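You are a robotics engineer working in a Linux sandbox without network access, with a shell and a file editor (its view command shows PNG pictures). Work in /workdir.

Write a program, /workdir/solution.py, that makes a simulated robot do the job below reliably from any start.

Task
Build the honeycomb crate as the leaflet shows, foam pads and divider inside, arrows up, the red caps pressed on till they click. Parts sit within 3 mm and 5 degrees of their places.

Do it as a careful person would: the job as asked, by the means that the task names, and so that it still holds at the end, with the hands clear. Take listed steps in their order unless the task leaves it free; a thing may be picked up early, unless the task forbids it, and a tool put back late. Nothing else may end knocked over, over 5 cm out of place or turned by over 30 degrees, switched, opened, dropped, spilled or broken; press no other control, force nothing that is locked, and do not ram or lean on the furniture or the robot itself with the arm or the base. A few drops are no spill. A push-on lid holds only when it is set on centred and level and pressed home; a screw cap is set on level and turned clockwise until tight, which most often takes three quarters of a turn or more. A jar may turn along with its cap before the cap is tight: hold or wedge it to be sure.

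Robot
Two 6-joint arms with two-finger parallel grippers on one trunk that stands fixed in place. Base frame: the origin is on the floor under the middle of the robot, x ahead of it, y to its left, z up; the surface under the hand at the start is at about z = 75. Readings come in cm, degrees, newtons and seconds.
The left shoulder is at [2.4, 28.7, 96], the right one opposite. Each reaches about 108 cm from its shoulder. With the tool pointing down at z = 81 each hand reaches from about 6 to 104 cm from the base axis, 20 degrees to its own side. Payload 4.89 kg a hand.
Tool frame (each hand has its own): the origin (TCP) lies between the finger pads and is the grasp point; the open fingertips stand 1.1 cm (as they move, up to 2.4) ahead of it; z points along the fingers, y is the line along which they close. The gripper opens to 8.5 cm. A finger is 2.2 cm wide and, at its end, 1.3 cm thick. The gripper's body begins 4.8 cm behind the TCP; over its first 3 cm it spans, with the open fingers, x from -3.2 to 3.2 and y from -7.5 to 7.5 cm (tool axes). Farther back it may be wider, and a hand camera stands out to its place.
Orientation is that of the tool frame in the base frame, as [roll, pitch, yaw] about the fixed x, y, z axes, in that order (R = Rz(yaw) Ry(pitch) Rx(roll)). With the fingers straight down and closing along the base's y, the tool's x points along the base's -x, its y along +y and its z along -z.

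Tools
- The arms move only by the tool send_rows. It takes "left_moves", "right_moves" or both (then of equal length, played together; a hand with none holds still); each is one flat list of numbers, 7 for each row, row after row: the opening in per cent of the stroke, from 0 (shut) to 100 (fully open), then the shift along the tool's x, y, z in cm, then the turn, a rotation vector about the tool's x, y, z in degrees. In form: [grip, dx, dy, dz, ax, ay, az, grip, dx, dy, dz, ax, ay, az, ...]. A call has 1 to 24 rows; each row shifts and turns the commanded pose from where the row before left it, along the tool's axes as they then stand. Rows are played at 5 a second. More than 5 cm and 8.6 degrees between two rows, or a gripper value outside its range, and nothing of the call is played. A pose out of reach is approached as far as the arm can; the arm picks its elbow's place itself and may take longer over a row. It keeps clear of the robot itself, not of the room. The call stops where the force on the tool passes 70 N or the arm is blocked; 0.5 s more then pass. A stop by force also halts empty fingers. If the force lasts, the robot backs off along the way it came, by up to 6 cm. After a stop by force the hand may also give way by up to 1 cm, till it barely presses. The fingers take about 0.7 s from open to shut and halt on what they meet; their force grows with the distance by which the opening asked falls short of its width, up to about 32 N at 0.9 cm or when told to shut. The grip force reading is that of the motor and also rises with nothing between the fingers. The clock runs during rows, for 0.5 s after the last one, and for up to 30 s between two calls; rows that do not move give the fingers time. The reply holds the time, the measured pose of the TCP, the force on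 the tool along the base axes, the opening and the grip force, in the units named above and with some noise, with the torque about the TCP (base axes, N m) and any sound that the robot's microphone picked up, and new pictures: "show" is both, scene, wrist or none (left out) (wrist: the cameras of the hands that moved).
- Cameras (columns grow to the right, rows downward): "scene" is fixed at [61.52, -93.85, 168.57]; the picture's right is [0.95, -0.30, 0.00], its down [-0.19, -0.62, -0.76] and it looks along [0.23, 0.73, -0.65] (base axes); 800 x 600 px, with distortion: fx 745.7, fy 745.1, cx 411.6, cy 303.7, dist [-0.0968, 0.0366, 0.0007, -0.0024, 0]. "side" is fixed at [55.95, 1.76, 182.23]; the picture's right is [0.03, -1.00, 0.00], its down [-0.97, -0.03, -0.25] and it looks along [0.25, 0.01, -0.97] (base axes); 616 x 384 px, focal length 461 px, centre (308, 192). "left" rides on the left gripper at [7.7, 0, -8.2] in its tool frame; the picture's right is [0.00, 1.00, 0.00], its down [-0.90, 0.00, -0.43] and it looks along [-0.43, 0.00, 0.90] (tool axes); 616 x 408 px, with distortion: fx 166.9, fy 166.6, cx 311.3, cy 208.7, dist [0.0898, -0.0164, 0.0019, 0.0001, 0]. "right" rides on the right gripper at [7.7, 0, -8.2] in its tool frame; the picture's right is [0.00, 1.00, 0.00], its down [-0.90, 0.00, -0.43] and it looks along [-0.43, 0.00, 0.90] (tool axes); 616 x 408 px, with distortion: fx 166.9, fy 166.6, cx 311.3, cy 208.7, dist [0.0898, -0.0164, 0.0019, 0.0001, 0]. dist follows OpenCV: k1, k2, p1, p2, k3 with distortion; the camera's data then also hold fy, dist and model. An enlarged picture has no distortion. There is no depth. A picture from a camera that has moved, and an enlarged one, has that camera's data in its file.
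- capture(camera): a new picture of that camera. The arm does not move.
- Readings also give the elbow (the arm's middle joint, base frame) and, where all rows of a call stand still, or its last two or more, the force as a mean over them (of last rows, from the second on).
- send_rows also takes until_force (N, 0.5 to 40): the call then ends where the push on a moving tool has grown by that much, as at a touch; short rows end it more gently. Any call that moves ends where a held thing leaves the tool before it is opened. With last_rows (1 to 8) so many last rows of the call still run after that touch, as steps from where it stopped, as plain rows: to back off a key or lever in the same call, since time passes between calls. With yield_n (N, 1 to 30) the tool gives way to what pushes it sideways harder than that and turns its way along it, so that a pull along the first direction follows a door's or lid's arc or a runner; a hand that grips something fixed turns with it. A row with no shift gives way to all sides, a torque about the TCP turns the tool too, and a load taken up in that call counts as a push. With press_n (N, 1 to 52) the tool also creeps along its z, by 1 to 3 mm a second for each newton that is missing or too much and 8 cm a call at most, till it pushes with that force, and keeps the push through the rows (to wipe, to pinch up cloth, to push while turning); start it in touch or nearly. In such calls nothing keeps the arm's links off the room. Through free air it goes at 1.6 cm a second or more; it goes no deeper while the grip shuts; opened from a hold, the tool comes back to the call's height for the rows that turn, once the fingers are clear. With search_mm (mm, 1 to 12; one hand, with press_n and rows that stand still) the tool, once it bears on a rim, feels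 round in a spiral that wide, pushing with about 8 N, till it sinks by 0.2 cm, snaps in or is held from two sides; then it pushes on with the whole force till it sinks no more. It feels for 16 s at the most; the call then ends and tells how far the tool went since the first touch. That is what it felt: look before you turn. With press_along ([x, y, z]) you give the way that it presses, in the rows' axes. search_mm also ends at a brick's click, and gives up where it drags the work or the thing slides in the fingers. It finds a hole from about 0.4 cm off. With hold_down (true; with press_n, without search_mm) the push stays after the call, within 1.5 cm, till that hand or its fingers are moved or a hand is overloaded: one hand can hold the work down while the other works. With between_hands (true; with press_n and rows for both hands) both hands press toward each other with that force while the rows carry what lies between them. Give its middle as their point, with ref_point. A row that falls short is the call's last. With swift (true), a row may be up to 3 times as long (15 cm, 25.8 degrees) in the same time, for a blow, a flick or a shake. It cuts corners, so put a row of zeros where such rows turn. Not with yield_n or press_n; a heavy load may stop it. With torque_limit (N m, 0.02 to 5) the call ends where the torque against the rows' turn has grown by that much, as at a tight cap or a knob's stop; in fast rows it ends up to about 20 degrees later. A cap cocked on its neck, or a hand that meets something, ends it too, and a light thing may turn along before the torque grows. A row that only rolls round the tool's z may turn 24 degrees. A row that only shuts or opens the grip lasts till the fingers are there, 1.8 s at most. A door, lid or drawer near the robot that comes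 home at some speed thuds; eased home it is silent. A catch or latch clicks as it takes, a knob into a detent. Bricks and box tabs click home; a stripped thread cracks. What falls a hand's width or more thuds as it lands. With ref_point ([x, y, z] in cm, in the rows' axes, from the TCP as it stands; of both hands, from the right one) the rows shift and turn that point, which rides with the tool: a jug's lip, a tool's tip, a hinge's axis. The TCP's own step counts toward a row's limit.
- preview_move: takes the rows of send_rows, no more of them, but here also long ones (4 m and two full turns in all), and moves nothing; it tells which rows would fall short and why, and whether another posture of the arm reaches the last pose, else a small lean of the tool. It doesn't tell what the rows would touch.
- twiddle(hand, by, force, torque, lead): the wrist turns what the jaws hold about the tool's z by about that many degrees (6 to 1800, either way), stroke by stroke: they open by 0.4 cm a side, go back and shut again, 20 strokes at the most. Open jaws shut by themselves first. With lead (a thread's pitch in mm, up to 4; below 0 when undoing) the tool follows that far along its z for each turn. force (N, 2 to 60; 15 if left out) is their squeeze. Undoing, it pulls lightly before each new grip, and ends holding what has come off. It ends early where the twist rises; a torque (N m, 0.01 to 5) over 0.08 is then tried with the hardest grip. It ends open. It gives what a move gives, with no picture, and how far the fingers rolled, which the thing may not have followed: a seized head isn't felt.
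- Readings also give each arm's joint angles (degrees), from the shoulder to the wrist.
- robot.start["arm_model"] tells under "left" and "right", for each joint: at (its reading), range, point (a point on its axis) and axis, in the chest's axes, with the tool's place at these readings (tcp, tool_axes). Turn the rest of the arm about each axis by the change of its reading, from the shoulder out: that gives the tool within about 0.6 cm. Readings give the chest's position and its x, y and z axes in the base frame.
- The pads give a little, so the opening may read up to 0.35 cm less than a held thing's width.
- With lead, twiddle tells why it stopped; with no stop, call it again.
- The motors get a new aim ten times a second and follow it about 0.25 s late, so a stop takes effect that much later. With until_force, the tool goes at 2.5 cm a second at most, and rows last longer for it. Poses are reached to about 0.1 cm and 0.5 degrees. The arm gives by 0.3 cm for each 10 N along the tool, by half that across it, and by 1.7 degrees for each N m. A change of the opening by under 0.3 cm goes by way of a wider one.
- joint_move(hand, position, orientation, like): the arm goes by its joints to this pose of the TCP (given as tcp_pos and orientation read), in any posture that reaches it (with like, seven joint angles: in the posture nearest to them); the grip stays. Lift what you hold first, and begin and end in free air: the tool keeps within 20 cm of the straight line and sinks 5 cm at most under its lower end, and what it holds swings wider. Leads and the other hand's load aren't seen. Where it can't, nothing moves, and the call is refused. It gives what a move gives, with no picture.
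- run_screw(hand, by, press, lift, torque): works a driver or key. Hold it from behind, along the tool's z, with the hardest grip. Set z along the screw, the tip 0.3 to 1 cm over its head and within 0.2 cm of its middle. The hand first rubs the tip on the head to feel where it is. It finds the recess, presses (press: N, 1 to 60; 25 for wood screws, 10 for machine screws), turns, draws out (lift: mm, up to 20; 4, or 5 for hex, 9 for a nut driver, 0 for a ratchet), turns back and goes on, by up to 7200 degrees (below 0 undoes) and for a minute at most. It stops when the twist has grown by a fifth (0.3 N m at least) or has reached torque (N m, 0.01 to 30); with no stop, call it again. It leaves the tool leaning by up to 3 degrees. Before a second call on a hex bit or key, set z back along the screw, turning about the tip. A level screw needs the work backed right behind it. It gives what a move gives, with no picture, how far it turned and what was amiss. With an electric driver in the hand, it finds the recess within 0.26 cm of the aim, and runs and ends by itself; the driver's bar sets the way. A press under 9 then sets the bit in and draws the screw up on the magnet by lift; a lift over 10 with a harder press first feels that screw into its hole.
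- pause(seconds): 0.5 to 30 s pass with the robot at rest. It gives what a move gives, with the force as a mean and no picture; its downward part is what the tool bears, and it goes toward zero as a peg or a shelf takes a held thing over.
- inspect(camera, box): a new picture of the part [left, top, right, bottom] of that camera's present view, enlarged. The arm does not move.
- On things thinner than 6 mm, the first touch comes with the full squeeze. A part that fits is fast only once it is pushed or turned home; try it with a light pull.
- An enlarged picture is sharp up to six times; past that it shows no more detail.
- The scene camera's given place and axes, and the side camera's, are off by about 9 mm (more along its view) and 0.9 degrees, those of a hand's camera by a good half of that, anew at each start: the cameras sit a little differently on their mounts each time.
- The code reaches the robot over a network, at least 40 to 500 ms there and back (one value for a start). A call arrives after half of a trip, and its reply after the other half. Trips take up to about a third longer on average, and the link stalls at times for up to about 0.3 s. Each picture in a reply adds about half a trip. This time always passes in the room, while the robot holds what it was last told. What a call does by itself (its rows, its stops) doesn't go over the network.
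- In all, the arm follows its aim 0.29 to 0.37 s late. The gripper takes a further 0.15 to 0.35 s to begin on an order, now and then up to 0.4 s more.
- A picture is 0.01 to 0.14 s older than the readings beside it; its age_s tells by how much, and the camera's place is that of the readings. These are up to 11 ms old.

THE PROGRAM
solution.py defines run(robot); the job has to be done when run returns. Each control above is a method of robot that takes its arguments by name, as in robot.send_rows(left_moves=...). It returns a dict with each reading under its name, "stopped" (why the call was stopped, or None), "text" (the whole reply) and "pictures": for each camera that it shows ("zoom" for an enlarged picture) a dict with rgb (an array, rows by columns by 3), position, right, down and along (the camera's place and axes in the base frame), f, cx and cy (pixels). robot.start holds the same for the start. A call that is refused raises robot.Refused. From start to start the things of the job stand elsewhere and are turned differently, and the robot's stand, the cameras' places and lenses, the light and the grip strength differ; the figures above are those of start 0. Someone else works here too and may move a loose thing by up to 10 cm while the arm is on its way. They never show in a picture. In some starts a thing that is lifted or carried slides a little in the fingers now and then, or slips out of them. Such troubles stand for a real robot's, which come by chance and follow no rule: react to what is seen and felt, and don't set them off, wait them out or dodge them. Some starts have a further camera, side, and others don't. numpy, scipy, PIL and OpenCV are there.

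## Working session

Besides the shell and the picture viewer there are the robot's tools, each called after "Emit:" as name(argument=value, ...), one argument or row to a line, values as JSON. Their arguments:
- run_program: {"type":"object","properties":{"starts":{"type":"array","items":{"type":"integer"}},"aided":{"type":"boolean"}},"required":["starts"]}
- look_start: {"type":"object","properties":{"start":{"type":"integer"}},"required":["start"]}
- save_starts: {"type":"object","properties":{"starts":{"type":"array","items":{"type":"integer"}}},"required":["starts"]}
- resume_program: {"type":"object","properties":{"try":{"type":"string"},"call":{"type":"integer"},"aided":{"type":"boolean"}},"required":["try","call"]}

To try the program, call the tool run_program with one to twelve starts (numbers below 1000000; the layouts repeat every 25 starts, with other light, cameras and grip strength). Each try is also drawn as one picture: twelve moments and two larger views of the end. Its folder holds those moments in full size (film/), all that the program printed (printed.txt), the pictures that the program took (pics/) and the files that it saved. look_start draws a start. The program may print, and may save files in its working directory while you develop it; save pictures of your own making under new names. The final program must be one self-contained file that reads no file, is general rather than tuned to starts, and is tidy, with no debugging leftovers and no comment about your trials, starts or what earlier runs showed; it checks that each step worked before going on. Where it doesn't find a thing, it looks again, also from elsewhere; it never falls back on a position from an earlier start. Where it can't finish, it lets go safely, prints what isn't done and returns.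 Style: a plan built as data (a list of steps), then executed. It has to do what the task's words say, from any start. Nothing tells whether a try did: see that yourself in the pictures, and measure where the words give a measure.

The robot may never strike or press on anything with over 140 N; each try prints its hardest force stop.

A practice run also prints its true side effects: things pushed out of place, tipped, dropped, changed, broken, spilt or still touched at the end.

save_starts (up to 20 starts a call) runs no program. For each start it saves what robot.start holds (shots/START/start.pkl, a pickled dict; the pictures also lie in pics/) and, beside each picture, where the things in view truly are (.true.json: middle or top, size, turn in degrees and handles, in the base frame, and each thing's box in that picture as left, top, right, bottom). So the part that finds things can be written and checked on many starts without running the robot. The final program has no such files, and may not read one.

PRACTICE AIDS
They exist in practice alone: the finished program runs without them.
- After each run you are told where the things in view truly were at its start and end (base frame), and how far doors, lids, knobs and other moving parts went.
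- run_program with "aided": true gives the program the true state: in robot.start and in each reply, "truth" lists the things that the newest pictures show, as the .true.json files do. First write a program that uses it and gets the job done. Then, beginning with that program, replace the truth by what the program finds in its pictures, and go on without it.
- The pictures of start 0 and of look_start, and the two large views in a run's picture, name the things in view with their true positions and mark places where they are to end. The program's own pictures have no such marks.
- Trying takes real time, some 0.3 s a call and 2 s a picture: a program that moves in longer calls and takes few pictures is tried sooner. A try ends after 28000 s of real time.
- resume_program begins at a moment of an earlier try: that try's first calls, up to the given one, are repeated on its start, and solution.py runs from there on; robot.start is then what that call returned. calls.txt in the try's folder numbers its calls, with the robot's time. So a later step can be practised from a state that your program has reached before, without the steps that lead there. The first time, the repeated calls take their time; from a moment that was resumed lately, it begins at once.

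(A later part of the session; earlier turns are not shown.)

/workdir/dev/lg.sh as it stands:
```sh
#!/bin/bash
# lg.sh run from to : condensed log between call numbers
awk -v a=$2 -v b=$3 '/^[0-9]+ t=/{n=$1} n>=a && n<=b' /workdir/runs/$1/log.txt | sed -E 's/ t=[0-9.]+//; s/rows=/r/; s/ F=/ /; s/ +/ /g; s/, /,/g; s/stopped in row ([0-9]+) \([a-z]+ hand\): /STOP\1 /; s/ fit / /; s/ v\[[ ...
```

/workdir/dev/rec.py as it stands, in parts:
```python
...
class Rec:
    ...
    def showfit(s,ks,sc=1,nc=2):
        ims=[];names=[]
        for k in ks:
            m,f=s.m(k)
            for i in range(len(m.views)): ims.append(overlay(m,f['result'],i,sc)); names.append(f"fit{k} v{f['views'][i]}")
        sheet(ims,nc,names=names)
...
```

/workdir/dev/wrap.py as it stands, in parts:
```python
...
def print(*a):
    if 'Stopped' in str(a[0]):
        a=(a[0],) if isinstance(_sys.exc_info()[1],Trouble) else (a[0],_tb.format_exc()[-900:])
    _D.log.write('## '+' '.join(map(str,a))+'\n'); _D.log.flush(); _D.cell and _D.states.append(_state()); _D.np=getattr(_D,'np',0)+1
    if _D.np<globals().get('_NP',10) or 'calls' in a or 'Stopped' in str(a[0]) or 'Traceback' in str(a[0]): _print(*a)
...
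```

```bash
cd /workdir; cat > dev/sm.sh <<'E'
#!/bin/bash
# sm.sh run : steps, prints, with call numbers
awk '/^[0-9]+ t=/{n=$1} /^== /{printf "[%s:%s] ", $2, n} /^## |SLID/{printf "\n  %s: %s\n", n, substr($0,1,110)}' /workdir/runs/$1/log.txt
E
chmod +x dev/sm.sh; dev/sm.sh 025_start27 | head -40
```

```text
[0:] [1:32] [2:60] [3:84] [4:102] 
  178: ## the cap slipped out of the fingers; trying again
[5:191] [6:213] [7:235] [8:258] [9:280] [10:322] [11:330] [12:354] [13:380] [14:389] [15:418] [16:444] [17:453] [18:473] [19:493] [20:513] 
  524: ##   #524 left [82.7, 23.69, 96.89] [ 0.1  0.3 -0.9] stopped in row 15 (left hand): the held thing left the to

  524: ## the cap slipped out of the fingers; trying again

  583:    hold cap True 0.12 5.6 SLID

  587: ##   #587 right [68.1, -6.7, 95.5] [ 0.  -0.9 -0.1] stopped in row 3 (right hand): the force on the tool chang

  696: ##   #696 left [68.05, -6.78, 96.09] [-2.6 -1.6 23.6]  []

  725: ##   #725 left [68.15, -6.56, 96.66] [-0.8 -0.7  0.8]  ['heard: pop']

  751: ##   #751 left [68.1, -6.71, 96.07] [-1.7 -1.3 24.7]  []

  812: ##   #812 left [68.01, -6.59, 96.07] [-0.6 -0.9 24.2]  []

  899: ##   #899 left [68.11, -6.56, 96.64] [ 0.5 -0.6 -0.3]  ['heard: pop']

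  930: ##   #930 left [68.11, -6.52, 96.65] [ 0.9 -0.3  0.1]  ['heard: pop']

  930: ## Stopped: The truth value of an array with more than one element is ambiguous. Use a.any() or a.all(). Not d

  933: ## calls 933 pictures 244 cpu 147 clock 1624.8 wall 1259 threads 2
```

View /workdir/runs/025_start27/film.png

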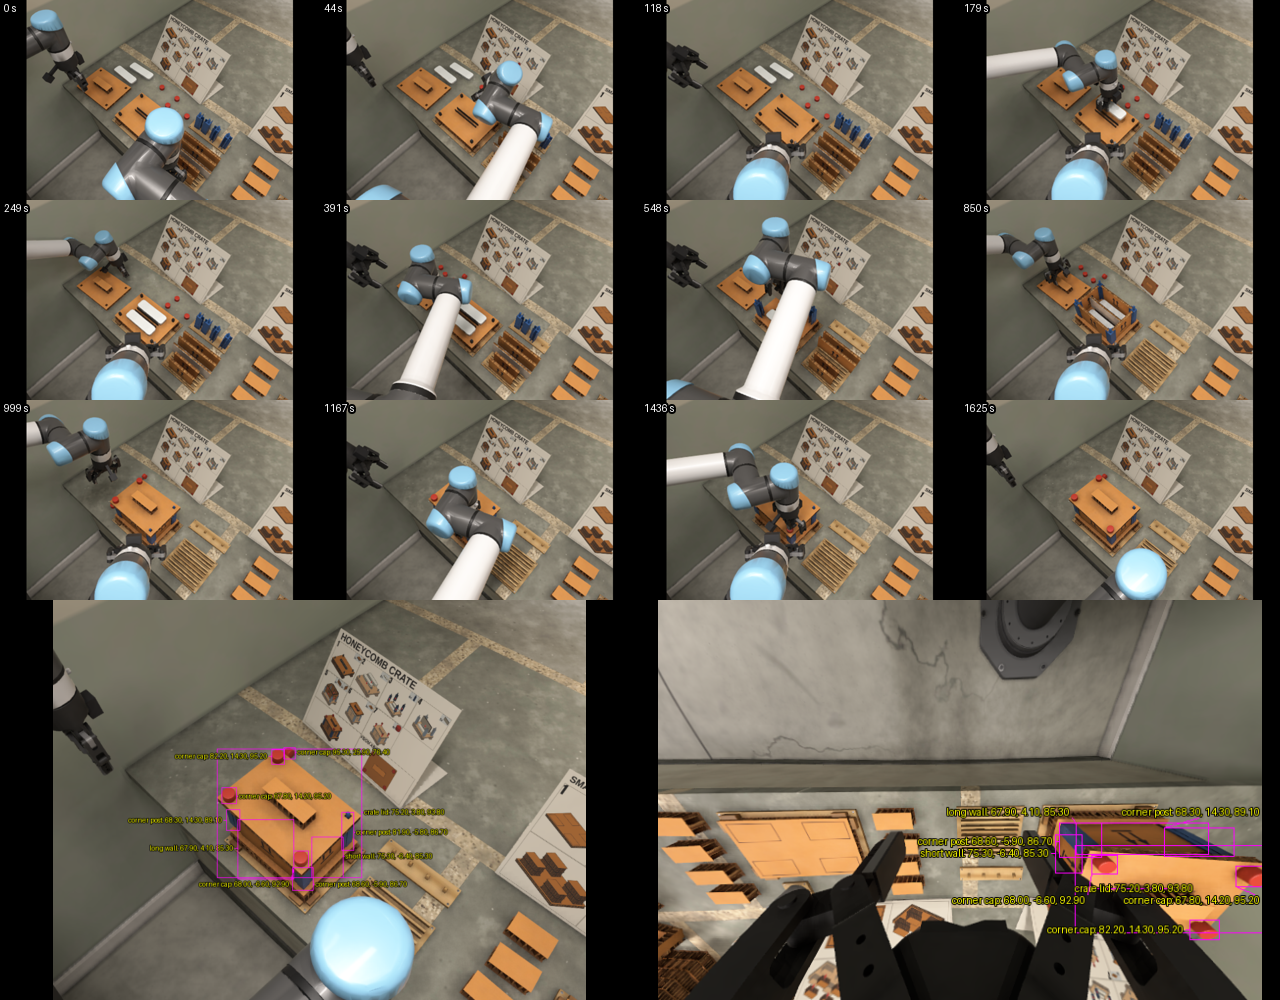

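```bash
cd /workdir; dev/lg.sh 025_start27 524 625 150 | grep -v " r1 6 " | cut -c1-150
```

```text
524 L r24 [82.7,23.69,96.89] [-179.1,-8.4,90.7] w=0.01 [ 0.1 0.3 -0.9] STOP15 the held thing left the tool; the commanded pose is now the measured one
## #524 L [82.7,23.69,96.89] [ 0.1 0.3 -0.9] STOP15 the held thing left the tool; the comma ['heard: thud']
## the cap slipped out of the fingers; trying again
525 L r6 [82.18,21.46,107.22] [179.6,-0.3,80.2] w=8.51 [ 0.6 -0.7 0. ] 
527 L r24 [81.03,20.89,106.97] [178.0,11.6,-140.3] w=8.51 [-0.1 0.5 0.5] 
528 L r3 [80.83,20.84,106.99] [-179.8,12.4,-120.0] w=8.51 [-0.3 0.6 0.3] 
530 L r14 [73.39,27.38,105.56] [179.7,24.6,159.8] w=8.51 [-0.2 0.3 -1. ] 
532 L r23 [81.5,26.25,107.04] [-179.4,0.1,-60.2] w=8.51 [ 0.4 -0.1 -0.2] 
 fit332 cap [ 83.04 23.18 94.71 -15.33 12.55 43.14] e=0.42 c=0.00 err [0.52 8.88 2.86] tilt 19.7/0
 fit333 cap [68.14 -6.45 91.66 0.59 -0.65 0.69] e=0.00 c=0.00 err [ 0.03 -21.06 -0.14] tilt 0.9/0
 fit334 discover cap [ 70.4 24.34 74.97 0.31 1.87 -163.43] e=0.92 c=0.91 err [-0.03 0.04 -0.03] tilt 1.9/0
 fit335 discover cap [ 70.41 24.34 74.97 -1.05 1.66 152.72] e=0.91 c=0.88 err [-0.02 0.04 -0.03] tilt 2.0/0
 fit336 discover cap [70.37 24.34 74.99 0. 0. 0. ] e=0.92 c=0.86 err [-0.03 0.04 -0.01] tilt 0.0/0
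 fit337 discover cap [70.37 24.34 74.99 0. 0. 0. ] e=0.92 c=0.86 err [-0.03 0.04 -0.01] tilt 0.0/0
534 L r24 [73.94,22.26,100.7] [179.9,0.5,154.5] w=8.51 [ 0.3 -0.6 0.4] 
535 L r5 [72.13,21.18,99.35] [179.6,0.2,119.9] w=8.51 [-0.7 -0.6 0. ] 
537 L r24 [70.81,22.88,99.53] [178.3,11.6,-100.5] w=8.51 [ 0.2 -0.9 -0.4] 
538 L r3 [70.65,23.02,99.55] [-179.5,12.0,-80.0] w=8.51 [ 0. -0.1 0.5] 
540 L r14 [64.38,22.19,98.8] [-179.8,24.5,-160.0] w=8.51 [ 1. -0.4 -0.1] 
 fit338 cap [ 70.4 24.38 74.97 0.31 1.87 -158.46] e=0.83 c=0.83 err [-0.03 0.07 -0.03] tilt 1.9/0
 fit339 cap [ 70.35 24.36 74.99 -0.18 -0.43 -168.16] e=0.89 c=0.79 err [-0.04 0.06 -0.01] tilt 0.5/0
542 L r9 [72.17,4.04,101.92] [179.9,24.5,179.9] w=8.51 [-0.4 0.4 -0.3] 
544 L r20 [73.18,7.84,101.35] [-179.7,0.0,-60.2] w=8.51 [ 0.2 0.4 -0.3] 
546 L r24 [70.45,8.24,100.76] [-175.3,35.0,155.9] w=8.51 [0.3 0.3 0.3] 
547 L r2 [70.29,8.23,100.76] [179.6,36.6,139.4] w=8.51 [0.3 0.4 0.6] 
 fit340 base [75.31 4.1 80.29 0. 0. 90.05] e=0.96 c=0.75 
 fit341 post [68.11 -6.37 80.29 0. 0. 1.65] e=0.94 c=0.50 err [ 0.05 -0. 0.04] tilt 0.0/0
 fit342 post [68.12 -6.36 80.3 0. -0.07 1.83] e=0.94 c=0.50 err [0.05 0. 0.05] tilt 0.1/0
 fit343 post [68.12 -6.36 80.3 0.01 -0.07 1.84] e=0.94 c=0.50 err [0.05 0. 0.05] tilt 0.1/0
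 fit344 long wall [68.1 4.07 80.29 0. 0. 89.9 ] e=0.96 c=0.80 err [-0. -0.03 -0.03] tilt 0.0/0
 fit345 long wall [68.09 4.08 80.36 -0.38 0.49 89.77] e=0.96 c=0.80 err [-0.04 0.02 0.03] tilt 0.6/0
 fit346 long wall [68.08 4.08 80.38 -0.41 0.64 89.73] e=0.96 c=0.80 err [-0.05 0.03 0.05] tilt 0.8/0
 fit347 lid [75.38 4.09 90.24 0. 0. 90.17] e=0.95 c=0.97 err [ 0.08 -0.01 -0.01] tilt 0.0/0
 fit348 lid [75.36 4.09 90.27 0.11 -0.08 90.19] e=0.95 c=0.97 err [ 0.07 -0.01 0.02] tilt 0.1/0
 fit349 lid [75.36 4.09 90.27 0.11 -0.08 90.19] e=0.95 c=0.97 err [ 0.07 -0.01 0.02] tilt 0.1/0
 fit350 cap [68.11 14.6 91.74 0. 0. 0.05] e=0.93 c=0.75 err [ 0.01 0. -0.06] tilt 0.0/0
 fit351 cap [68.09 14.58 91.79 -1.03 0.61 0.05] e=0.93 c=0.75 err [-0. -0. -0.01] tilt 1.2/0
 fit352 cap [68.08 14.58 91.8 -0.95 1.06 0.04] e=0.92 c=0.77 err [-0. -0. -0.] tilt 1.4/0
 fit353 cap [82.54 14.56 91.74 0. 0. 0.05] e=0.96 c=0.75 err [ 0.04 -0.04 -0.06] tilt 0.0/0
 fit354 cap [82.51 14.54 91.81 -0.27 0.17 0.05] e=0.96 c=0.75 err [ 0.01 -0.06 0.01] tilt 0.3/0
 fit355 cap [82.51 14.54 91.81 -0.26 0.22 0.04] e=0.96 c=0.75 err [ 0.01 -0.06 0.01] tilt 0.3/0
549 L r9 [70.42,24.45,97.6] [-180.0,0.0,116.8] w=4.61 [ 0.8 -0.5 0.1] 
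550 L r24 10 [70.4,24.4,85.61] [-180.0,-0.1,116.8] w=4.61 [-1.1 0.2 -0.8] 
551 L r9 10 [70.37,24.51,81.1] [-180.0,-0.1,116.8] w=4.61 [-0.5 0.5 -0.4] 
 fit356 cap [ 70.37 24.4 74.99 -0.18 -0.43 -168.16] e=0.91 c=0.68 err [-0.03 0.1 -0.01] tilt 0.5/0
 fit357 cap [ 70.37 24.4 74.99 -0.18 -0.43 -168.16] e=0.91 c=0.68 err [-0.03 0.1 -0.01] tilt 0.5/0
554 L r7 6 [70.47,24.37,77.85] [-180.0,-0.1,116.8] w=4.61 [-0.3 -0.1 0.9] 
557 L r1 [70.44,24.35,77.68] [-180.0,-0.1,116.8] w=2.77 [-0.6 0.5 0.1] 
558 L r6 20 [70.38,24.28,80.59] [-180.0,-0.1,116.8] w=2.77 [ 0.2 -0.5 -0.4] 
559 L r19 [68.02,-6.4,99.71] [179.6,0.1,119.7] w=2.77 [ 0.5 -0.4 -0.4] 
560 L r4 10 [68.18,-6.4,98.2] [179.6,0.1,119.7] w=2.77 [-0.1 -0.1 -0.4] 
 fit358 base [75.29 4.06 80.29 0. 0. 90.1 ] e=0.98 c=0.78 
 fit359 cap [ 68.19 -6.34 95.51 -0.01 0.41 -165.3 ] e=0.78 c=0.64 err [-0.01 0.06 -0.09] tilt 0.4/1
 fit360 cap [ 68.19 -6.29 95.53 -3.4 -0.51 -165.39] e=0.80 c=0.59 err [ 0.01 0.06 -0.07] tilt 3.4/1
 hold cap True 0.03 0.0 
563 L r5 6 [68.18,-6.54,96.14] [179.6,0.1,119.7] w=2.77 [0.1 0.5 0.4] 
566 L r3 6 [68.15,-6.46,94.84] [179.6,0.1,119.7] w=2.77 [-0.5 0.3 0.4] 
567 L r2 18 [68.08,-6.51,94.48] [179.6,0.1,119.7] w=2.77 [-0.1 0.6 9.6] ['heard: snap']
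568 L r1 [68.04,-6.52,94.5] [179.8,0.1,119.7] w=4.57 [-0.4 0.2 -0.5] 
569 L r7 10 [68.09,-6.51,97.47] [179.8,0.1,119.7] w=4.57 [ 0.4 0. -0.5] 
 fit361 cap [ 68.13 -6.39 91.74 0. 0. -164.9 ] e=0.80 c=0.63 err [ 0.03 0.01 -0.06] tilt 0.0/0
 fit362 cap [ 68.09 -6.35 91.81 -2.7 -2.42 -164.8 ] e=0.91 c=0.65 err [0.04 0.02 0.01] tilt 3.6/0
 fit363 cap [ 68.13 -6.38 91.81 1.07 0.18 -165.29] e=0.89 c=0.63 err [0.02 0.04 0.01] tilt 1.1/0
572 L r14 [55.66,23.78,112.71] [180.0,35.4,134.8] w=8.51 [-0.6 0.2 -0.2] 
573 R r11 [68.41,-6.19,98.2] [176.9,2.3,-89.6] w=4.58 [ 0.2 -0.8 0.3] 
 fit364 cap [ 68.02 -6.34 91.81 -2.7 -2.42 -164.8 ] e=0.81 c=0.89 err [-0.04 0.03 0.01] tilt 3.6/0
 fit365 cap [ 68.02 -6.34 91.81 -2.7 -2.42 -164.8 ] e=0.81 c=0.89 err [-0.04 0.03 0.01] tilt 3.6/0
576 R r7 6 [68.26,-6.53,94.52] [177.0,2.4,-89.7] w=4.58 [-1.6 1.1 -0.1] 
581 R r1 [68.13,-6.39,94.46] [177.0,2.4,-89.7] w=2.87 [ 0.4 0.7 -0.3] 
582 R r6 20 [68.07,-6.39,97.3] [177.0,2.8,-89.5] w=2.78 [ 0.2 1. -3.7] 
583 R r3 [68.03,-6.56,98.2] [179.9,0.6,-89.5] w=2.78 [ 0. -0.2 -1.5] 
 fit366 base [75.13 3.89 80.29 0. 0. 90.02] e=0.97 c=0.75 
 fit367 cap [ 68. -6.59 95.51 -0.61 0.06 -164.5 ] e=0.77 c=0.76 err [-0. -0. -0.09] tilt 0.6/3
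 fit368 cap [ 67.99 -6.69 95.57 4.56 -1.29 -166.18] e=0.87 c=0.76 err [-0. -0.01 -0.04] tilt 4.7/3
 hold cap True 0.12 5.6 SLID
586 R r5 6 [68.02,-6.66,96.13] [-180.0,5.3,-88.2] w=2.78 [-0.7 -2.8 1.6] 
587 R r3 6 [68.1,-6.7,95.5] [180.0,5.6,-88.1] w=2.78 [ 0. -0.9 -0.1] STOP3 the force on the tool changed by as much as was asked; the commanded pose n
## #587 R [68.1,-6.7,95.5] [ 0. -0.9 -0.1] STOP3 the force on the tool changed by as muc ['heard: pop']
588 R r6 20 [68.11,-6.58,98.54] [-180.0,5.6,-88.2] w=2.77 [-0.5 0.3 0. ] 
 fit369 base [75.22 4.08 80.29 0. 0. 89.98] e=0.98 c=0.75 
 fit370 cap [ 68.09 -6.5 95.95 -0.29 -0.03 -164.83] e=0.85 c=0.77 err [-0.01 -0.01 0.05] tilt 0.3/2
 fit371 cap [ 68.09 -6.5 95.95 -0.27 -0.19 -166.41] e=0.85 c=0.81 err [-0.01 -0.01 0.05] tilt 0.3/2
 hold cap True 0.05 0.0 
591 R r6 6 [68.01,-6.54,96.04] [-180.0,5.6,-88.2] w=2.77 [0. 0.4 0.4] 
592 R r3 6 [68.04,-6.52,95.64] [-180.0,5.6,-88.2] w=2.77 [-1. -0.9 1.3] STOP3 the force on the tool changed by as much as was asked; the commanded pos
593 R r6 20 [67.97,-6.48,98.54] [-180.0,5.6,-88.2] w=2.77 [ 0. 0.1 -0.9] 
 fit372 base [75.22 4.09 80.29 0. 0. 89.97] e=0.98 c=0.75 
 fit373 cap [ 67.95 -6.39 95.95 -0.29 -0.03 -164.83] e=0.86 c=0.79 err [-0.05 0. 0.05] tilt 0.3/2
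 fit374 cap [ 67.96 -6.41 95.96 -0.06 -0.15 -165.52] e=0.89 c=0.75 err [-0.04 -0.01 0.06] tilt 0.2/2
 hold cap True 0.01 0.0 
596 R r6 6 [67.91,-6.57,96.09] [-179.7,5.2,-88.6] w=2.77 [-0.3 0.6 -0.1] 
598 R r3 6 [67.85,-6.56,95.63] [-179.7,5.2,-88.6] w=2.77 [-0.4 0.2 1.5] STOP3 the force on the tool changed by as much as was asked; the commanded pos
599 R r6 20 [67.64,-6.45,98.62] [-179.6,5.2,-88.6] w=2.77 [0.2 0.5 0.5] 
 fit375 base [75.22 4.09 80.29 0. 0. 89.99] e=0.98 c=0.75 
 fit376 cap [ 67.64 -6.38 96.02 0.19 0.26 -165.27] e=0.91 c=0.80 err [-0.06 0.02 0.02] tilt 0.3/2
 fit377 cap [ 67.64 -6.39 96.03 0.43 0.19 -165.37] e=0.89 c=0.78 err [-0.06 0.02 0.03] tilt 0.5/2
 hold cap True 0.01 0.0 
602 R r6 6 [68.33,-6.49,95.97] [-179.6,5.2,-88.6] w=2.77 [0. 0.1 0. ] 
604 R r3 6 [68.3,-6.41,95.63] [-179.7,5.2,-88.6] w=2.77 [-0.6 0.2 0.8] STOP3 the force on the tool changed by as much as was asked; the commanded pose
605 R r6 20 [68.21,-6.35,98.63] [-179.7,5.2,-88.6] w=2.77 [-0.3 -0.5 -0.6] 
 fit378 base [75.22 4.09 80.29 0. 0. 89.99] e=0.98 c=0.75 
 fit379 cap [ 68.2 -6.28 96.03 0.17 0.16 -165.26] e=0.86 c=0.82 err [-0. 0.02 0.03] tilt 0.2/2
 fit380 cap [ 68.19 -6.25 96.01 -2.3 0.65 -165.99] e=0.88 c=0.82 err [-0.01 0.01 0.01] tilt 2.4/2
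 hold cap True 0.01 0.0 
608 R r6 6 [68.1,-6.64,96.07] [180.0,5.6,-88.2] w=2.77 [ 0. -0.3 -0.5] 
609 R r3 6 [68.02,-6.76,94.68] [180.0,5.6,-88.2] w=2.77 [ 0.2 -0.1 0.4] 
610 R r2 18 [68.13,-6.52,94.53] [-179.8,5.8,-88.1] w=2.77 [-2.6 -2.5 11.3] 
611 R r1 [68.12,-6.54,94.56] [-179.8,5.8,-88.1] w=4.56 [ 0.8 -0.6 -0.4] 
612 R r8 10 [68.22,-6.48,98.02] [-179.8,5.8,-88.1] w=4.56 [-0.1 -1.3 0.3] 
 fit381 cap [ 67.99 -6.3 91.74 0. 0. -165.01] e=0.77 c=0.79 err [-0.01 0.2 -0.26] tilt 0.0/3
 fit382 cap [ 68.04 -6.44 92.03 -3.31 2.77 -165.11] e=0.92 c=0.73 err [0.02 0. 0.03] tilt 4.3/3
 fit383 cap [ 68.05 -6.44 92.03 -3.3 2.82 -164.85] e=0.92 c=0.73 err [0.02 0. 0.03] tilt 4.3/3
615 R r10 [55.53,-15.71,112.56] [179.8,35.0,-134.9] w=8.5 [ 0.6 -0.7 0.2] 
616 L r14 [67.92,-6.56,99.93] [-179.9,0.3,179.8] w=0.02 [-0.4 -0.5 -0.1] 
617 L r4 10 [68.01,-6.64,98.29] [-179.9,0.2,179.7] w=0.02 [0.9 0.2 0.1] 
618 L r3 6 [68.03,-6.65,96.79] [-179.9,0.3,179.7] w=0.02 [-0.2 -0.7 -0.3] 
620 L r5 25 [67.99,-6.53,96.17] [-179.9,0.3,179.7] w=0.02 [ 0.3 -0.1 4.5] STOP5 the force on the tool changed by as much as was asked; the commanded p
621 L r2 20 [67.95,-6.46,96.6] [-179.9,0.3,179.7] w=0.02 [ 0.4 0.6 -0.1] 
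622 L r6 10 [68.0,-6.46,99.3] [-179.9,0.3,179.7] w=0.02 [-0.3 -0.1 -0.2] 
 fit384 cap [ 68.14 -6.51 91.74 0. 0. -165.01] e=0.70 c=0.80 err [ 0.04 0.09 -0.26] tilt 0.0/3
 fit385 cap [ 68.01 -6.56 91.97 -2.44 -1.63 -164.95] e=0.85 c=0.78 err [-0.06 0.01 -0.03] tilt 2.9/3
 fit386 cap [ 68.01 -6.56 91.97 -2.42 -1.6 -165.07] e=0.85 c=0.80 err [-0.06 0.01 -0.03] tilt 2.9/3
625 L r14 [55.58,23.63,112.58] [-179.8,35.1,135.2] w=8.52 [ 0.5 -0.4 -0.2] 
```

```bash
cd /workdir; for s in 30 34 35 32 29; do echo; echo "--- $s"; dev/sm.sh 025_start$s | grep -v "^$" | cut -c1-150 | uniq | head -24; done
```

```text
--- 30
[0:] [1:32] [2:65] [3:82] [4:102] 
  155: ##   #155 left [89.78, 36.84, 81.72] [ 0.4 -0.9  1.1] stopped in row 16 (left hand): the held thing left the t
  155: ## the cap slipped out of the fingers; trying again
[5:215] [6:235] [7:254] [8:273] 
  284: ##   #284 right [89.39, -14.57, 93.63] [-0.3 -0.2 -1. ] stopped in row 9 (right hand): the held thing left the
  284: ## the post slipped out of the fingers; trying again
[9:325] 
  338:    hold divider True 1.06 0.4 SLID
[10:345] [11:353] [12:377] [13:403] [14:412] [15:436] [16:461] [17:469] [18:489] [19:508] 
  520:    hold cap True 0.21 4.2 SLID
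[20:527] [21:547] 
  929: ## Stopped: too many attempts have failed. Not done:
  933: ## calls 933 pictures 267 cpu 174 clock 1615.6 wall 1181 threads 2

--- 34
[0:] [1:32] [2:69] [3:87] [4:108] 
  140:    hold cap True 0.11 5.0 SLID
  150: ## the cap is not where it was; trying again
[5:203] [6:223] [7:243] [8:264] [9:285] [10:304] [11:313] 
  346: ##   #346 left [82.39, 4.06, 92.61] [-3.4  1.1 24.5]  []
[12:348] [13:373] [14:431] [15:457] [16:523] 
  545:    hold divider True 2.82 25.0 SLID
  587:    hold divider True 2.52 27.5 SLID
  592:    hold divider True 3.74 27.7 SLID
  596: ## the divider cannot be set down where it is to go; trying again
  639:    hold divider True 1.00 2.7 SLID
  667:    hold divider True 1.60 24.4 SLID
  672:    hold divider True 1.28 3.9 SLID
  672: ## the divider cannot be set down where it is to go; trying again
  683:    hold divider True 1.12 2.6 SLID
  720: ## the divider is not where it was; trying again
  745: ## no hand can get at the pad; trying again
  745: ## Stopped: no hand can get at the pad. Not done:
  751: ## calls 751 pictures 208 cpu 152 clock 1658.2 wall 1215 threads 2

--- 35
[0:] [1:32] [2:66] [3:85] [4:104] [5:183] [6:204] [7:226] [8:247] [9:270] 
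  296: ## the divider is not where it was; trying again
[10:339] [11:348] [12:382] [13:408] [14:417] [15:443] [16:479] [17:487] [18:507] [19:528] [20:548] [21:569] 
  581: ##   #581 left [89.18, 17.69, 98.34] [-0.1  0.4 -1.7] stopped in row 14 (left hand): the held thing left the t
  581: ## the cap slipped out of the fingers; trying again
  588: ## there is no place to look from; trying again
  595: ## there is no place to look from; trying again
  603: ## there is no place to look from; trying again
  611: ## there is no place to look from; trying again
  618: ## there is no place to look from; trying again
  626: ## there is no place to look from; trying again
  633: ## Stopped: there is no place to look from. Not done:
  637: ## calls 637 pictures 182 cpu 129 clock 1274.7 wall 940 threads 2

--- 32
[0:] [1:32] [2:61] [3:79] [4:101] [5:173] [6:198] [7:217] [8:236] [9:262] [10:308] [11:315] [12:343] [13:369] [14:398] [15:426] [16:501] 
  594:    hold divider True 2.70 22.1 SLID
  693: ## the divider is not where it was; trying again
[17:718] [18:739] [19:761] [20:780] 
  793:    hold cap True 0.09 7.0 SLID
[21:803] [22:822] 
  830: ## The crate is built.
  833: ## calls 833 pictures 218 cpu 125 clock 1580.3 wall 1137 threads 2

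--- 29
[0:] [1:32] [2:59] [3:79] [4:99] [5:171] [6:192] 
  204:    hold post True 0.81 5.5 SLID
[7:213] [8:234] [9:255] [10:277] [11:287] 
  319: ##   #319 left [82.39, 4.22, 92.63] [-2.1  1.4 23.7]  []
[12:321] 
  332: ##   #332 right [76.09, -24.3, 103.23] [ 0.4  0.1 -0.8] stopped in row 8 (right hand): the held thing left the
  332: ## the long wall slipped out of the fingers; trying again
[13:378] [14:386] [15:411] [16:436] [17:444] 
  446: ## the lid is not where it was; trying again
[18:485] [19:504] [20:525] [21:547] [22:567] 
  582: ##   #582 right [67.88, -6.52, 97.52] [0.7 0.  0.2]  ['heard: pop']
  590: ## The crate is built.
  594: ## calls 594 pictures 167 cpu 129 clock 1319.3 wall 937 threads 2
```

```bash
cd /workdir; dev/lg.sh 025_start30 155 215 150 | grep -v " r1 6 " | cut -c1-130 | head -70
```

```text
155 L r16 [89.78,36.84,81.72] [-179.8,10.0,-140.4] w=0.0 [ 0.4 -0.9 1.1] STOP16 the held thing left the tool; the commanded pose i
## #155 L [89.78,36.84,81.72] [ 0.4 -0.9 1.1] STOP16 the held thing left the tool; the comma []
## the cap slipped out of the fingers; trying again
156 L r24 [89.31,32.69,94.01] [179.5,0.4,86.2] w=8.51 [ 0.3 -0.6 0.4] 
157 L r1 [89.27,32.46,94.03] [-180.0,0.1,79.6] w=8.51 [ 0.4 0.2 -0.2] 
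159 L r24 [90.0,36.54,94.59] [173.8,5.5,-139.9] w=8.51 [-0.6 0.6 -0.6] 
160 L r6 [90.17,37.71,94.65] [179.9,12.1,-100.5] w=8.51 [ 0.1 -0.5 0.9] 
162 L r11 [87.16,36.03,94.52] [-180.0,24.0,-160.8] w=8.51 [ 0.6 0.7 -0.3] 
164 L r4 [90.66,37.23,94.63] [-179.9,12.0,-160.6] w=8.51 [ 0.4 0. -0.2] 
 fit91 cap [88.45 35.54 79.05 6.7 19.4 70.87] e=0.36 c=0.26 err [0.55 0.89 3.99] tilt 20.5/0
 fit92 discover cap [ 91.06 27.22 76.92 -179.98 -0.28 66.02] e=0.97 c=0.87 err [-0.04 0.02 0.12] tilt 179.7/180
 fit93 discover cap [ 91.07 27.22 76.92 -179.42 0.05 36.12] e=0.97 c=0.86 err [-0.04 0.02 0.12] tilt 179.4/180
 fit94 discover cap [ 91.1 27.19 76.78 180. 0. 0. ] e=0.96 c=0.86 err [ 0. -0.01 -0.02] tilt 180.0/180
 fit95 discover cap [ 91.1 27.19 76.78 180. 0. 0. ] e=0.96 c=0.86 err [ 0. -0.01 -0.02] tilt 180.0/180
166 L r14 [87.41,30.22,94.26] [-179.9,-0.2,119.3] w=8.51 [-1.2 -0.4 1.1] 
168 L r24 [85.51,33.61,94.57] [173.5,5.0,-102.3] w=8.51 [-0.2 0.3 0. ] 
169 L r6 [84.93,34.6,94.64] [179.9,11.9,-60.6] w=8.51 [0. 0. 0.2] 
171 L r14 [82.89,32.08,94.55] [-179.8,24.0,-140.6] w=8.51 [ 0. 0. -0.2] 
173 L r8 [85.9,34.0,94.72] [-179.7,12.0,179.5] w=8.51 [-0.1 -0.3 -0.1] 
 fit96 cap [ 89.3 35.75 78.71 -13.25 1.65 61.06] e=0.37 c=0.17 err [1.03 0.97 3.68] tilt 13.4/0
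 fit97 discover cap [ 91.09 27.17 76.81 177.46 -2.52 168.75] e=0.97 c=0.89 err [-0.04 0.01 0.01] tilt 176.4/180
 fit98 discover cap [ 91.09 27.17 76.89 -178.57 2.29 -29.14] e=0.97 c=0.86 err [-0.03 0. 0.09] tilt 177.3/180
 fit99 discover cap [ 91.11 27.17 76.78 180. 0. 0. ] e=0.97 c=0.89 err [ 0.01 -0.03 -0.02] tilt 180.0/180
 fit100 discover cap [ 91.11 27.17 76.78 180. 0. 0. ] e=0.97 c=0.89 err [ 0.01 -0.03 -0.02] tilt 180.0/180
175 L r11 [95.6,31.31,94.41] [179.9,24.0,-120.8] w=8.51 [ 0. 1.4 -0.1] 
177 L r11 [94.38,33.96,94.4] [179.8,23.9,179.5] w=8.51 [-0.3 0.2 -0.3] 
179 L r8 [94.9,32.04,94.54] [-179.8,23.8,-140.7] w=8.51 [ 0.3 -0.4 0.2] 
181 L r5 [94.39,32.97,94.42] [180.0,23.8,-160.8] w=8.51 [0.5 0.5 0.3] 
 fit101 cap [88.95 35.71 78.07 -2.22 -4.42 36.35] e=0.28 c=0.37 err [0.77 0.79 3.06] tilt 4.9/0
 fit102 discover cap [ 91.09 27.21 76.85 174.23 1.46 111.14] e=0.95 c=0.95 err [0.08 0.02 0.05] tilt 174.0/180
 fit103 discover cap [ 91.09 27.21 76.81 -177. -3.34 42.56] e=0.95 c=0.97 err [0. 0.08 0.01] tilt 175.5/180
 fit104 discover cap [ 91.12 27.22 76.78 180. 0. 0. ] e=0.97 c=0.89 err [ 0.02 0.02 -0.02] tilt 180.0/180
 fit105 discover cap [ 91.12 27.22 76.78 180. 0. 0. ] e=0.97 c=0.89 err [ 0.02 0.02 -0.02] tilt 180.0/180
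183 L r17 [73.07,30.09,94.11] [-179.9,-0.1,-60.6] w=8.51 [0.2 0.2 0.2] 
185 L r17 [72.37,24.93,94.43] [-179.7,24.2,-160.7] w=8.51 [-0.3 -0.9 -0.3] 
187 L r14 [75.52,25.39,94.74] [179.9,12.1,119.2] w=8.51 [-1. 0.4 -0.2] 
189 L r23 [74.69,23.06,94.44] [179.9,23.9,-100.7] w=8.51 [ 0. -0.1 0.1] 
 fit106 cap [ 90.24 36.1 77.4 -22.31 -32.45 58.23] e=0.32 c=0.02 err [1.61 1. 2.2 ] tilt 38.7/0
 fit107 discover cap [ 91.1 27.16 76.81 178.69 2.05 -154.22] e=0.97 c=0.87 err [ 0.02 -0.01 0.01] tilt 177.6/180
 fit108 discover cap [ 91.12 27.17 76.72 -178.9 -1.77 26.77] e=0.97 c=0.92 err [ 0.04 0. -0.08] tilt 177.9/180
 fit109 discover cap [ 91.13 27.2 76.78 180. 0. 0. ] e=0.97 c=0.88 err [ 0.03 -0. -0.02] tilt 180.0/180
 fit110 discover cap [ 91.13 27.2 76.78 180. 0. 0. ] e=0.97 c=0.88 err [ 0.03 -0. -0.02] tilt 180.0/180
191 L r9 [89.91,30.13,99.03] [180.0,-0.2,-60.7] w=8.51 [-0.9 0.7 0.6] 
193 L r24 [90.72,28.82,99.28] [-176.6,11.0,153.8] w=8.51 [0.2 0.1 1.4] 
194 L r5 [90.86,28.52,99.29] [-179.9,12.0,119.2] w=8.51 [0.5 0.3 0.3] 
196 L r17 [86.72,23.25,98.55] [-179.8,24.1,-140.5] w=8.51 [ 0.4 -0.1 -0.7] 
 fit111 cap [ 90.55 27.17 76.29 157.02 -23.88 60.18] e=0.35 c=0.86 err [-0.08 0.08 -0.37] tilt 147.3/180
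 fit112 cap [ 91.07 27.19 76.89 179.17 -0.22 74.5 ] e=0.96 c=0.90 err [-0.01 -0.01 0.09] tilt 179.1/180
198 L r17 [91.98,-3.6,83.44] [-180.0,19.9,119.4] w=4.59 [-0.2 -0.3 0.6] 
199 L r4 10 [92.39,-3.51,81.73] [-179.9,19.9,119.4] w=4.59 [-0.6 0.2 -0.5] 
 fit113 cap [92.76 -4.13 74.98 0. 0. 0. ] e=0.79 c=0.79 err [ 0.06 -0.03 -0.02] tilt 0.0/0
 fit114 cap [92.76 -4.13 74.98 0. 0. 0. ] e=0.79 c=0.79 err [ 0.06 -0.03 -0.02] tilt 0.0/0
201 L r8 6 [92.36,-3.59,78.07] [-180.0,19.9,119.4] w=4.59 [-0.3 0.4 -0.5] 
204 L r1 [92.41,-3.5,77.85] [-180.0,19.9,119.4] w=2.82 [-0.5 0.1 -0.1] 
205 L r6 20 [92.38,-3.55,80.78] [180.0,19.9,118.9] w=2.82 [-0.1 -0.8 -0.3] 
206 L r16 [94.11,37.7,83.26] [-179.7,20.0,-150.6] w=2.82 [-0.7 0. -0.2] 
207 L r6 10 [93.58,37.56,80.28] [-179.6,20.0,-150.5] w=2.82 [ 0.5 -0.8 -0.9] 
 fit115 cap [94.24 37.95 77.4 -0.19 0.33 89.36] e=0.84 c=0.77 err [ 0.04 0.05 -0.1 ] tilt 0.4/0
 fit116 cap [94.21 37.93 77.42 0.14 0.66 89.72] e=0.83 c=0.78 err [ 0.02 0.04 -0.08] tilt 0.7/0
 hold cap True 0.06 0.0 
210 L r5 6 [93.67,37.57,78.34] [-179.6,19.9,-150.5] w=2.82 [ 0.3 -0.4 -0.3] 
213 L r2 4 [93.57,37.6,77.84] [-179.6,20.0,-150.5] w=2.82 [ 0.1 -0.1 0.7] STOP2 the force on the tool changed by as much as was as
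214 L r1 [93.57,37.6,77.84] [-179.6,20.0,-150.5] w=4.59 [-0.8 -0.2 1. ] 
215 L r7 10 [93.59,37.69,81.3] [-179.6,20.0,-150.5] w=4.59 [-0.1 0.6 -0.3] 
 fit117 cap [94.18 37.94 74.98 0. 0. 90. ] e=0.96 c=0.89 err [-0.02 0.04 -0.02] tilt 0.0/0
 fit118 cap [94.24 37.99 74.86 1.57 0.17 89.98] e=0.96 c=0.94 err [ 0.07 0.09 -0.14] tilt 1.6/0
 fit119 cap [94.24 37.99 74.86 1.61 0.2 89.37] e=0.95 c=0.94 err [ 0.07 0.09 -0.14] tilt 1.6/0
== 5 set a corner post
```

```bash
cd /workdir; echo 32; dev/lg.sh 025_start32 262 610 150 | grep "divider\|^==" | cut -c1-130 | head -64
```

```text
32
== 9 stand the divider
 fit154 divider [ 73.05 -24.39 75.82 0. 0. 89.9 ] e=0.91 c=0.55 err [0.05 0.11 0.07] tilt 0.0/0
 fit155 divider [ 72.98 -24.05 75.82 0. 0. 90.29] e=0.88 c=0.45 err [-0.02 0.45 0.07] tilt 0.0/0
 fit156 divider [ 73.04 -23.16 75.82 0. 0. 89.77] e=0.89 c=0.55 err [0.04 1.34 0.07] tilt 0.0/0
 fit158 divider [74.67 4.45 84.5 1.44 -0.82 90.2 ] e=0.89 c=0.77 err [-0.13 0.19 0.04] tilt 1.7/1
 fit159 divider [74.66 4.45 84.51 1.53 -0.79 90.24] e=0.89 c=0.81 err [-0.13 0.19 0.06] tilt 1.7/1
 fit160 divider [74.65 4.45 84.51 1.53 -0.79 90.22] e=0.88 c=0.77 err [-0.13 0.19 0.06] tilt 1.7/1
 hold divider True 0.25 1.5 
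 fit161 divider [75.31 3.94 80.32 0. 0. 89.61] e=0.88 c=0.83 err [ 0.11 -0.06 0.07] tilt 0.0/0
 fit162 divider [75.36 3.84 80.15 -0.34 0.88 89.54] e=0.82 c=0.79 err [ 0.14 -0.1 -0.1 ] tilt 0.9/0
 fit163 divider [75.19 3.98 80.24 0.86 -0.15 89.51] e=0.89 c=0.85 err [ 0.05 -0.03 -0.01] tilt 0.9/0
 fit164 divider [75.27 3.82 80.32 0. 0. 89.54] e=0.87 c=0.56 err [ 0.07 -0.18 0.07] tilt 0.0/0
 fit165 divider [75.27 3.82 80.32 0. 0. 89.54] e=0.87 c=0.56 err [ 0.07 -0.18 0.07] tilt 0.0/0
 fit166 divider [75.27 3.82 80.32 0. 0. 89.54] e=0.87 c=0.56 err [ 0.07 -0.18 0.07] tilt 0.0/0
 fit168 divider [75.18 4.57 84.22 0.16 -0.07 89.79] e=0.91 c=0.72 err [ 0.09 0.17 -0.13] tilt 0.2/0
 fit169 divider [75.18 4.58 84.22 0.17 -0.07 89.79] e=0.92 c=0.72 err [ 0.09 0.17 -0.13] tilt 0.2/0
 fit170 divider [75.18 4.58 84.22 0.17 -0.07 89.79] e=0.92 c=0.72 err [ 0.09 0.17 -0.13] tilt 0.2/0
 hold divider True 0.38 0.3 
 fit171 divider [75.23 4. 80.32 0. 0. 89.78] e=0.88 c=0.78 err [0.13 0.1 0.07] tilt 0.0/0
 fit172 divider [75.11 3.96 80.3 0.9 0.02 89.77] e=0.93 c=0.81 err [0.08 0.06 0.05] tilt 0.9/0
 fit173 divider [75.11 3.96 80.3 0.89 0.02 89.77] e=0.93 c=0.81 err [0.08 0.06 0.04] tilt 0.9/0
== 10 look over the crate
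 fit193 divider [75.27 3.92 80.32 0. 0. 89.54] e=0.89 c=0.81 err [0.17 0.02 0.07] tilt 0.0/0
 fit194 divider [75.19 3.89 80.31 0.57 0.08 89.52] e=0.87 c=0.80 err [ 0.13 -0.01 0.06] tilt 0.6/0
 fit195 divider [75.19 3.89 80.31 0.56 0.08 89.52] e=0.87 c=0.80 err [ 0.13 -0.01 0.06] tilt 0.6/0
== 11 slide in a long wall
== 12 slide in a long wall
== 13 look over the crate
 fit235 divider [75.21 3.91 80.32 0. 0. 89.95] e=0.83 c=0.72 err [0.11 0.01 0.07] tilt 0.0/0
 fit236 divider [75.13 3.93 80.05 -0.16 -0.28 89.91] e=0.95 c=0.70 err [ 0.01 0.01 -0.2 ] tilt 0.3/0
 fit237 divider [75.12 3.93 80.05 -0.15 -0.28 89.9 ] e=0.95 c=0.72 err [ 0.01 0. -0.2 ] tilt 0.3/0
 fit244 divider [75.21 3.81 80.05 -0.15 -0.28 89.82] e=0.95 c=0.56 err [ 0.1 -0.11 -0.2 ] tilt 0.3/0
 fit245 divider [75.21 3.81 80.05 -0.15 -0.28 89.82] e=0.95 c=0.56 err [ 0.1 -0.11 -0.2 ] tilt 0.3/0
 fit246 divider [75.21 3.81 80.05 -0.15 -0.28 89.82] e=0.95 c=0.56 err [ 0.1 -0.11 -0.2 ] tilt 0.3/0
 fit248 divider [75.3 4.37 84.54 -0.1 0.37 89.93] e=0.91 c=0.73 err [ 0.09 0.2 -0.21] tilt 0.4/0
 fit249 divider [75.27 4.34 84.56 0.06 0.34 89.79] e=0.92 c=0.73 err [ 0.07 0.17 -0.19] tilt 0.3/0
 fit250 divider [75.27 4.32 84.56 0.06 0.34 89.83] e=0.93 c=0.73 err [ 0.07 0.15 -0.19] tilt 0.3/0
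 hold divider True 0.34 0.4 
 fit251 divider [75.23 4.06 80.32 0. 0. 89.81] e=0.91 c=0.67 err [0.13 0.16 0.07] tilt 0.0/0
 fit252 divider [75.08 4.01 80.3 1.07 -0.06 89.84] e=0.93 c=0.67 err [0.05 0.1 0.05] tilt 1.1/0
 fit253 divider [75.25 4.03 80.46 -1.32 -0.33 89.65] e=0.90 c=0.67 err [0.06 0.11 0.21] tilt 1.4/0
== 14 slide in a short wall
== 15 slide in a short wall
== 16 look over the crate
 fit314 divider [75.31 4.56 80.32 0. 0. 90.2 ] e=0.82 c=0.75 err [0.21 0.66 0.07] tilt 0.0/0
 fit315 divider [75.25 3.97 80.03 -0.48 -0.12 90.27] e=0.94 c=0.71 err [ 0.11 0.07 -0.22] tilt 0.5/0
 fit316 divider [75.46 4.56 80.04 -1.9 -0.08 90.24] e=0.95 c=0.69 err [ 0.22 0.65 -0.21] tilt 1.9/0
 fit329 divider [75.56 4.25 80.04 -1.9 -0.08 89.97] e=0.89 c=0.78 err [ 0.32 0.34 -0.21] tilt 1.9/0
 fit330 divider [75.56 4.28 80.04 -1.9 -0.08 90.01] e=0.89 c=0.78 err [ 0.32 0.38 -0.21] tilt 1.9/0
 fit331 divider [75.56 4.07 80.04 -1.9 -0.08 89.99] e=0.87 c=0.67 err [ 0.32 0.16 -0.21] tilt 1.9/0
 fit333 divider [75.21 3.91 84.71 0.76 -0.27 89.08] e=0.85 c=0.76 err [0.07 0.09 0.06] tilt 0.8/0
 fit334 divider [75.2 3.91 84.72 0.77 -0.26 89.05] e=0.85 c=0.76 err [0.06 0.09 0.07] tilt 0.8/0
 fit335 divider [75.21 3.91 84.71 0.76 -0.27 89.08] e=0.85 c=0.76 err [0.06 0.09 0.06] tilt 0.8/0
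 hold divider True 0.39 1.3 
 fit337 divider [75.11 3.98 83.83 0.13 -0.46 89.47] e=0.86 c=0.81 err [0.02 0.05 0.08] tilt 0.5/1
 fit338 divider [75.11 3.98 83.83 0.14 -0.46 89.48] e=0.86 c=0.81 err [0.02 0.04 0.08] tilt 0.5/1
 fit339 divider [75.11 3.97 83.83 0.13 -0.46 89.48] e=0.86 c=0.81 err [0.02 0.04 0.08] tilt 0.5/1
 hold divider True 0.48 0.5 
 fit340 divider [75.44 4.19 80.32 0. 0. 90.38] e=0.96 c=0.85 err [0.14 0.19 0.07] tilt 0.0/0
 fit341 divider [75.43 4.24 80.35 -0.17 -0.35 90.38] e=0.97 c=0.71 err [0.12 0.22 0.1 ] tilt 0.4/0
 fit342 divider [75.43 4.15 80.34 -0.08 -0.54 90.54] e=0.96 c=0.68 err [0.13 0.11 0.09] tilt 0.5/0
 fit343 divider [75.38 4.21 80.32 0. 0. 89.84] e=0.85 c=0.73 err [0.08 0.21 0.07] tilt 0.0/0
 fit344 divider [75.38 4.32 80.32 0. 0. 89.85] e=0.84 c=0.73 err [0.08 0.32 0.07] tilt 0.0/0
 fit345 divider [75.38 4.21 80.32 0. 0. 89.84] e=0.85 c=0.73 err [0.08 0.21 0.07] tilt 0.0/0
```

```bash
cd /workdir; cat dev/t.py | head -40; cat > /tmp/a.py <<'E'
exec(open('/workdir/dev/rec.py').read())
R=Rec('025_start32')
m,f=R.m(171); print([ (t['name'],t['size']) for t in m.views[0].truth if 'div' in t['name'] or 'wall' in t['name']])
R.showfit([171,168],nc=2)
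E
python3 /tmp/a.py
```

```text
import sys,glob,pickle,time
src=''.join(open(f).read() for f in sorted(glob.glob('/workdir/src/[a-z]_*.py')))
exec(compile(src,'sol','exec'),globals())
np.set_printoptions(precision=3,suppress=True,linewidth=170)
def tool_of(st,h):
    T=np.eye(4); T[:3,3]=st[h+'_tcp_pos']; T[:3,:3]=Rotation.from_euler('xyz',st[h+'_orientation'],degrees=True).as_matrix(); return T
def load(f,h,cam):
    d=pickle.load(open(f,'rb')); st=d['state']
    body=Boxes.join([gripper_boxes(st[k+'_width']).at(tool_of(st,k)) for k in ('left','right')])
    v=View(d['pic'],cam,tool_of(st,h),body); v.st=st; v.raw=d['pic']['rgb']; return v
def overlay(m,pose,i=0,sc=2,shade=True):
    v=m.views[i]; im=(np.clip(v.rgb,0,1)**.8*255).astype(np.uint8)[:,:,::-1].copy()
    im=cv2.resize(im,None,fx=sc,fy=sc,interpolation=cv2.INTER_CUBIC)
    shape=m.shape; local=(inv(v.pose)@pose)[None].astype(np.float32)
    seen=m.sight(v,m.depths[i],local,shape.points)[2][0]&m.contours(local,...)[0]
    seen[seen]=~shape.hides(inv(local[0])[:3,3],shape.points[seen])
    pts,edges,normals,n=m.matches(v,m.depths[i],pose,2)
    ok={tuple(p) for p,e,nn in zip(pts,edges,normals) if abs((v.project(apply(pose,[p]))[0]-e)@nn)<1.6}
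    for p,q in zip(shape.points[seen],v.project(apply(pose,shape.points[seen]))):
        cv2.circle(im,tuple(int(x) for x in ((q+.5)*sc-.5)*16),int(16*max(1,sc*.6)),(0,255,0) if tuple(p) in ok else (255,0,255),-1,cv2.LINE_AA,4)
    if shade:
        d=cv2.resize(m.depths[i],None,fx=sc,fy=sc,interpolation=cv2.INTER_NEAREST)[:im.shape[0],:im.shape[1]]
        cs,_=cv2.findContours((d<1000).astype(np.uint8),cv2.RETR_LIST,cv2.CHAIN_APPROX_SIMPLE); cv2.drawContours(im,cs,-1,(255,255,0),1)
    return im
def sheet(ims,nc,out='/tmp/m2.png',names=None):
    h=max(i.shape[0] for i in ims); w=max(i.shape[1] for i in ims)
    c=np.zeros(((len(ims)+nc-1)//nc*h,nc*w,3),np.uint8)
    for k,i in enumerate(ims):
        y,x=k//nc*h,k%nc*w; c[y:y+i.shape[0],x:x+i.shape[1]]=i
        if names: cv2.putText(c,names[k],(x+4,y+14),0,.5,(0,255,255),1)
    cv2.imwrite(out,c)
def show(T): return np.r_[T[:3,3],Rotation.from_matrix(T[:3,:3]).as_euler('xyz',degrees=True)]
def geofit(make,x0,sets,reaches=(8,5,3,2,2),prior=1.):
    """make(x)->list of convex bodies with stable vertex order; sets=[(views,pose)]"""
    x=np.array(x0,float)
    for reach in reaches:
        sh=make(x); V0=np.concatenate([h.points for h in sh.hulls]); data=[]
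        # express each sample as a blend of its edge's two vertices
        E=[]; off=0
        for h in sh.hulls:
[('short wall', [12.3, 1.0, 10.0]), ('short wall', [12.3, 1.0, 10.0]), ('white divider', [19.6, 1.0, 8.5]), ('long wall', [18.9, 1.0, 10.0]), ('long wall', [18.9, 1.0, 10.0])]
```

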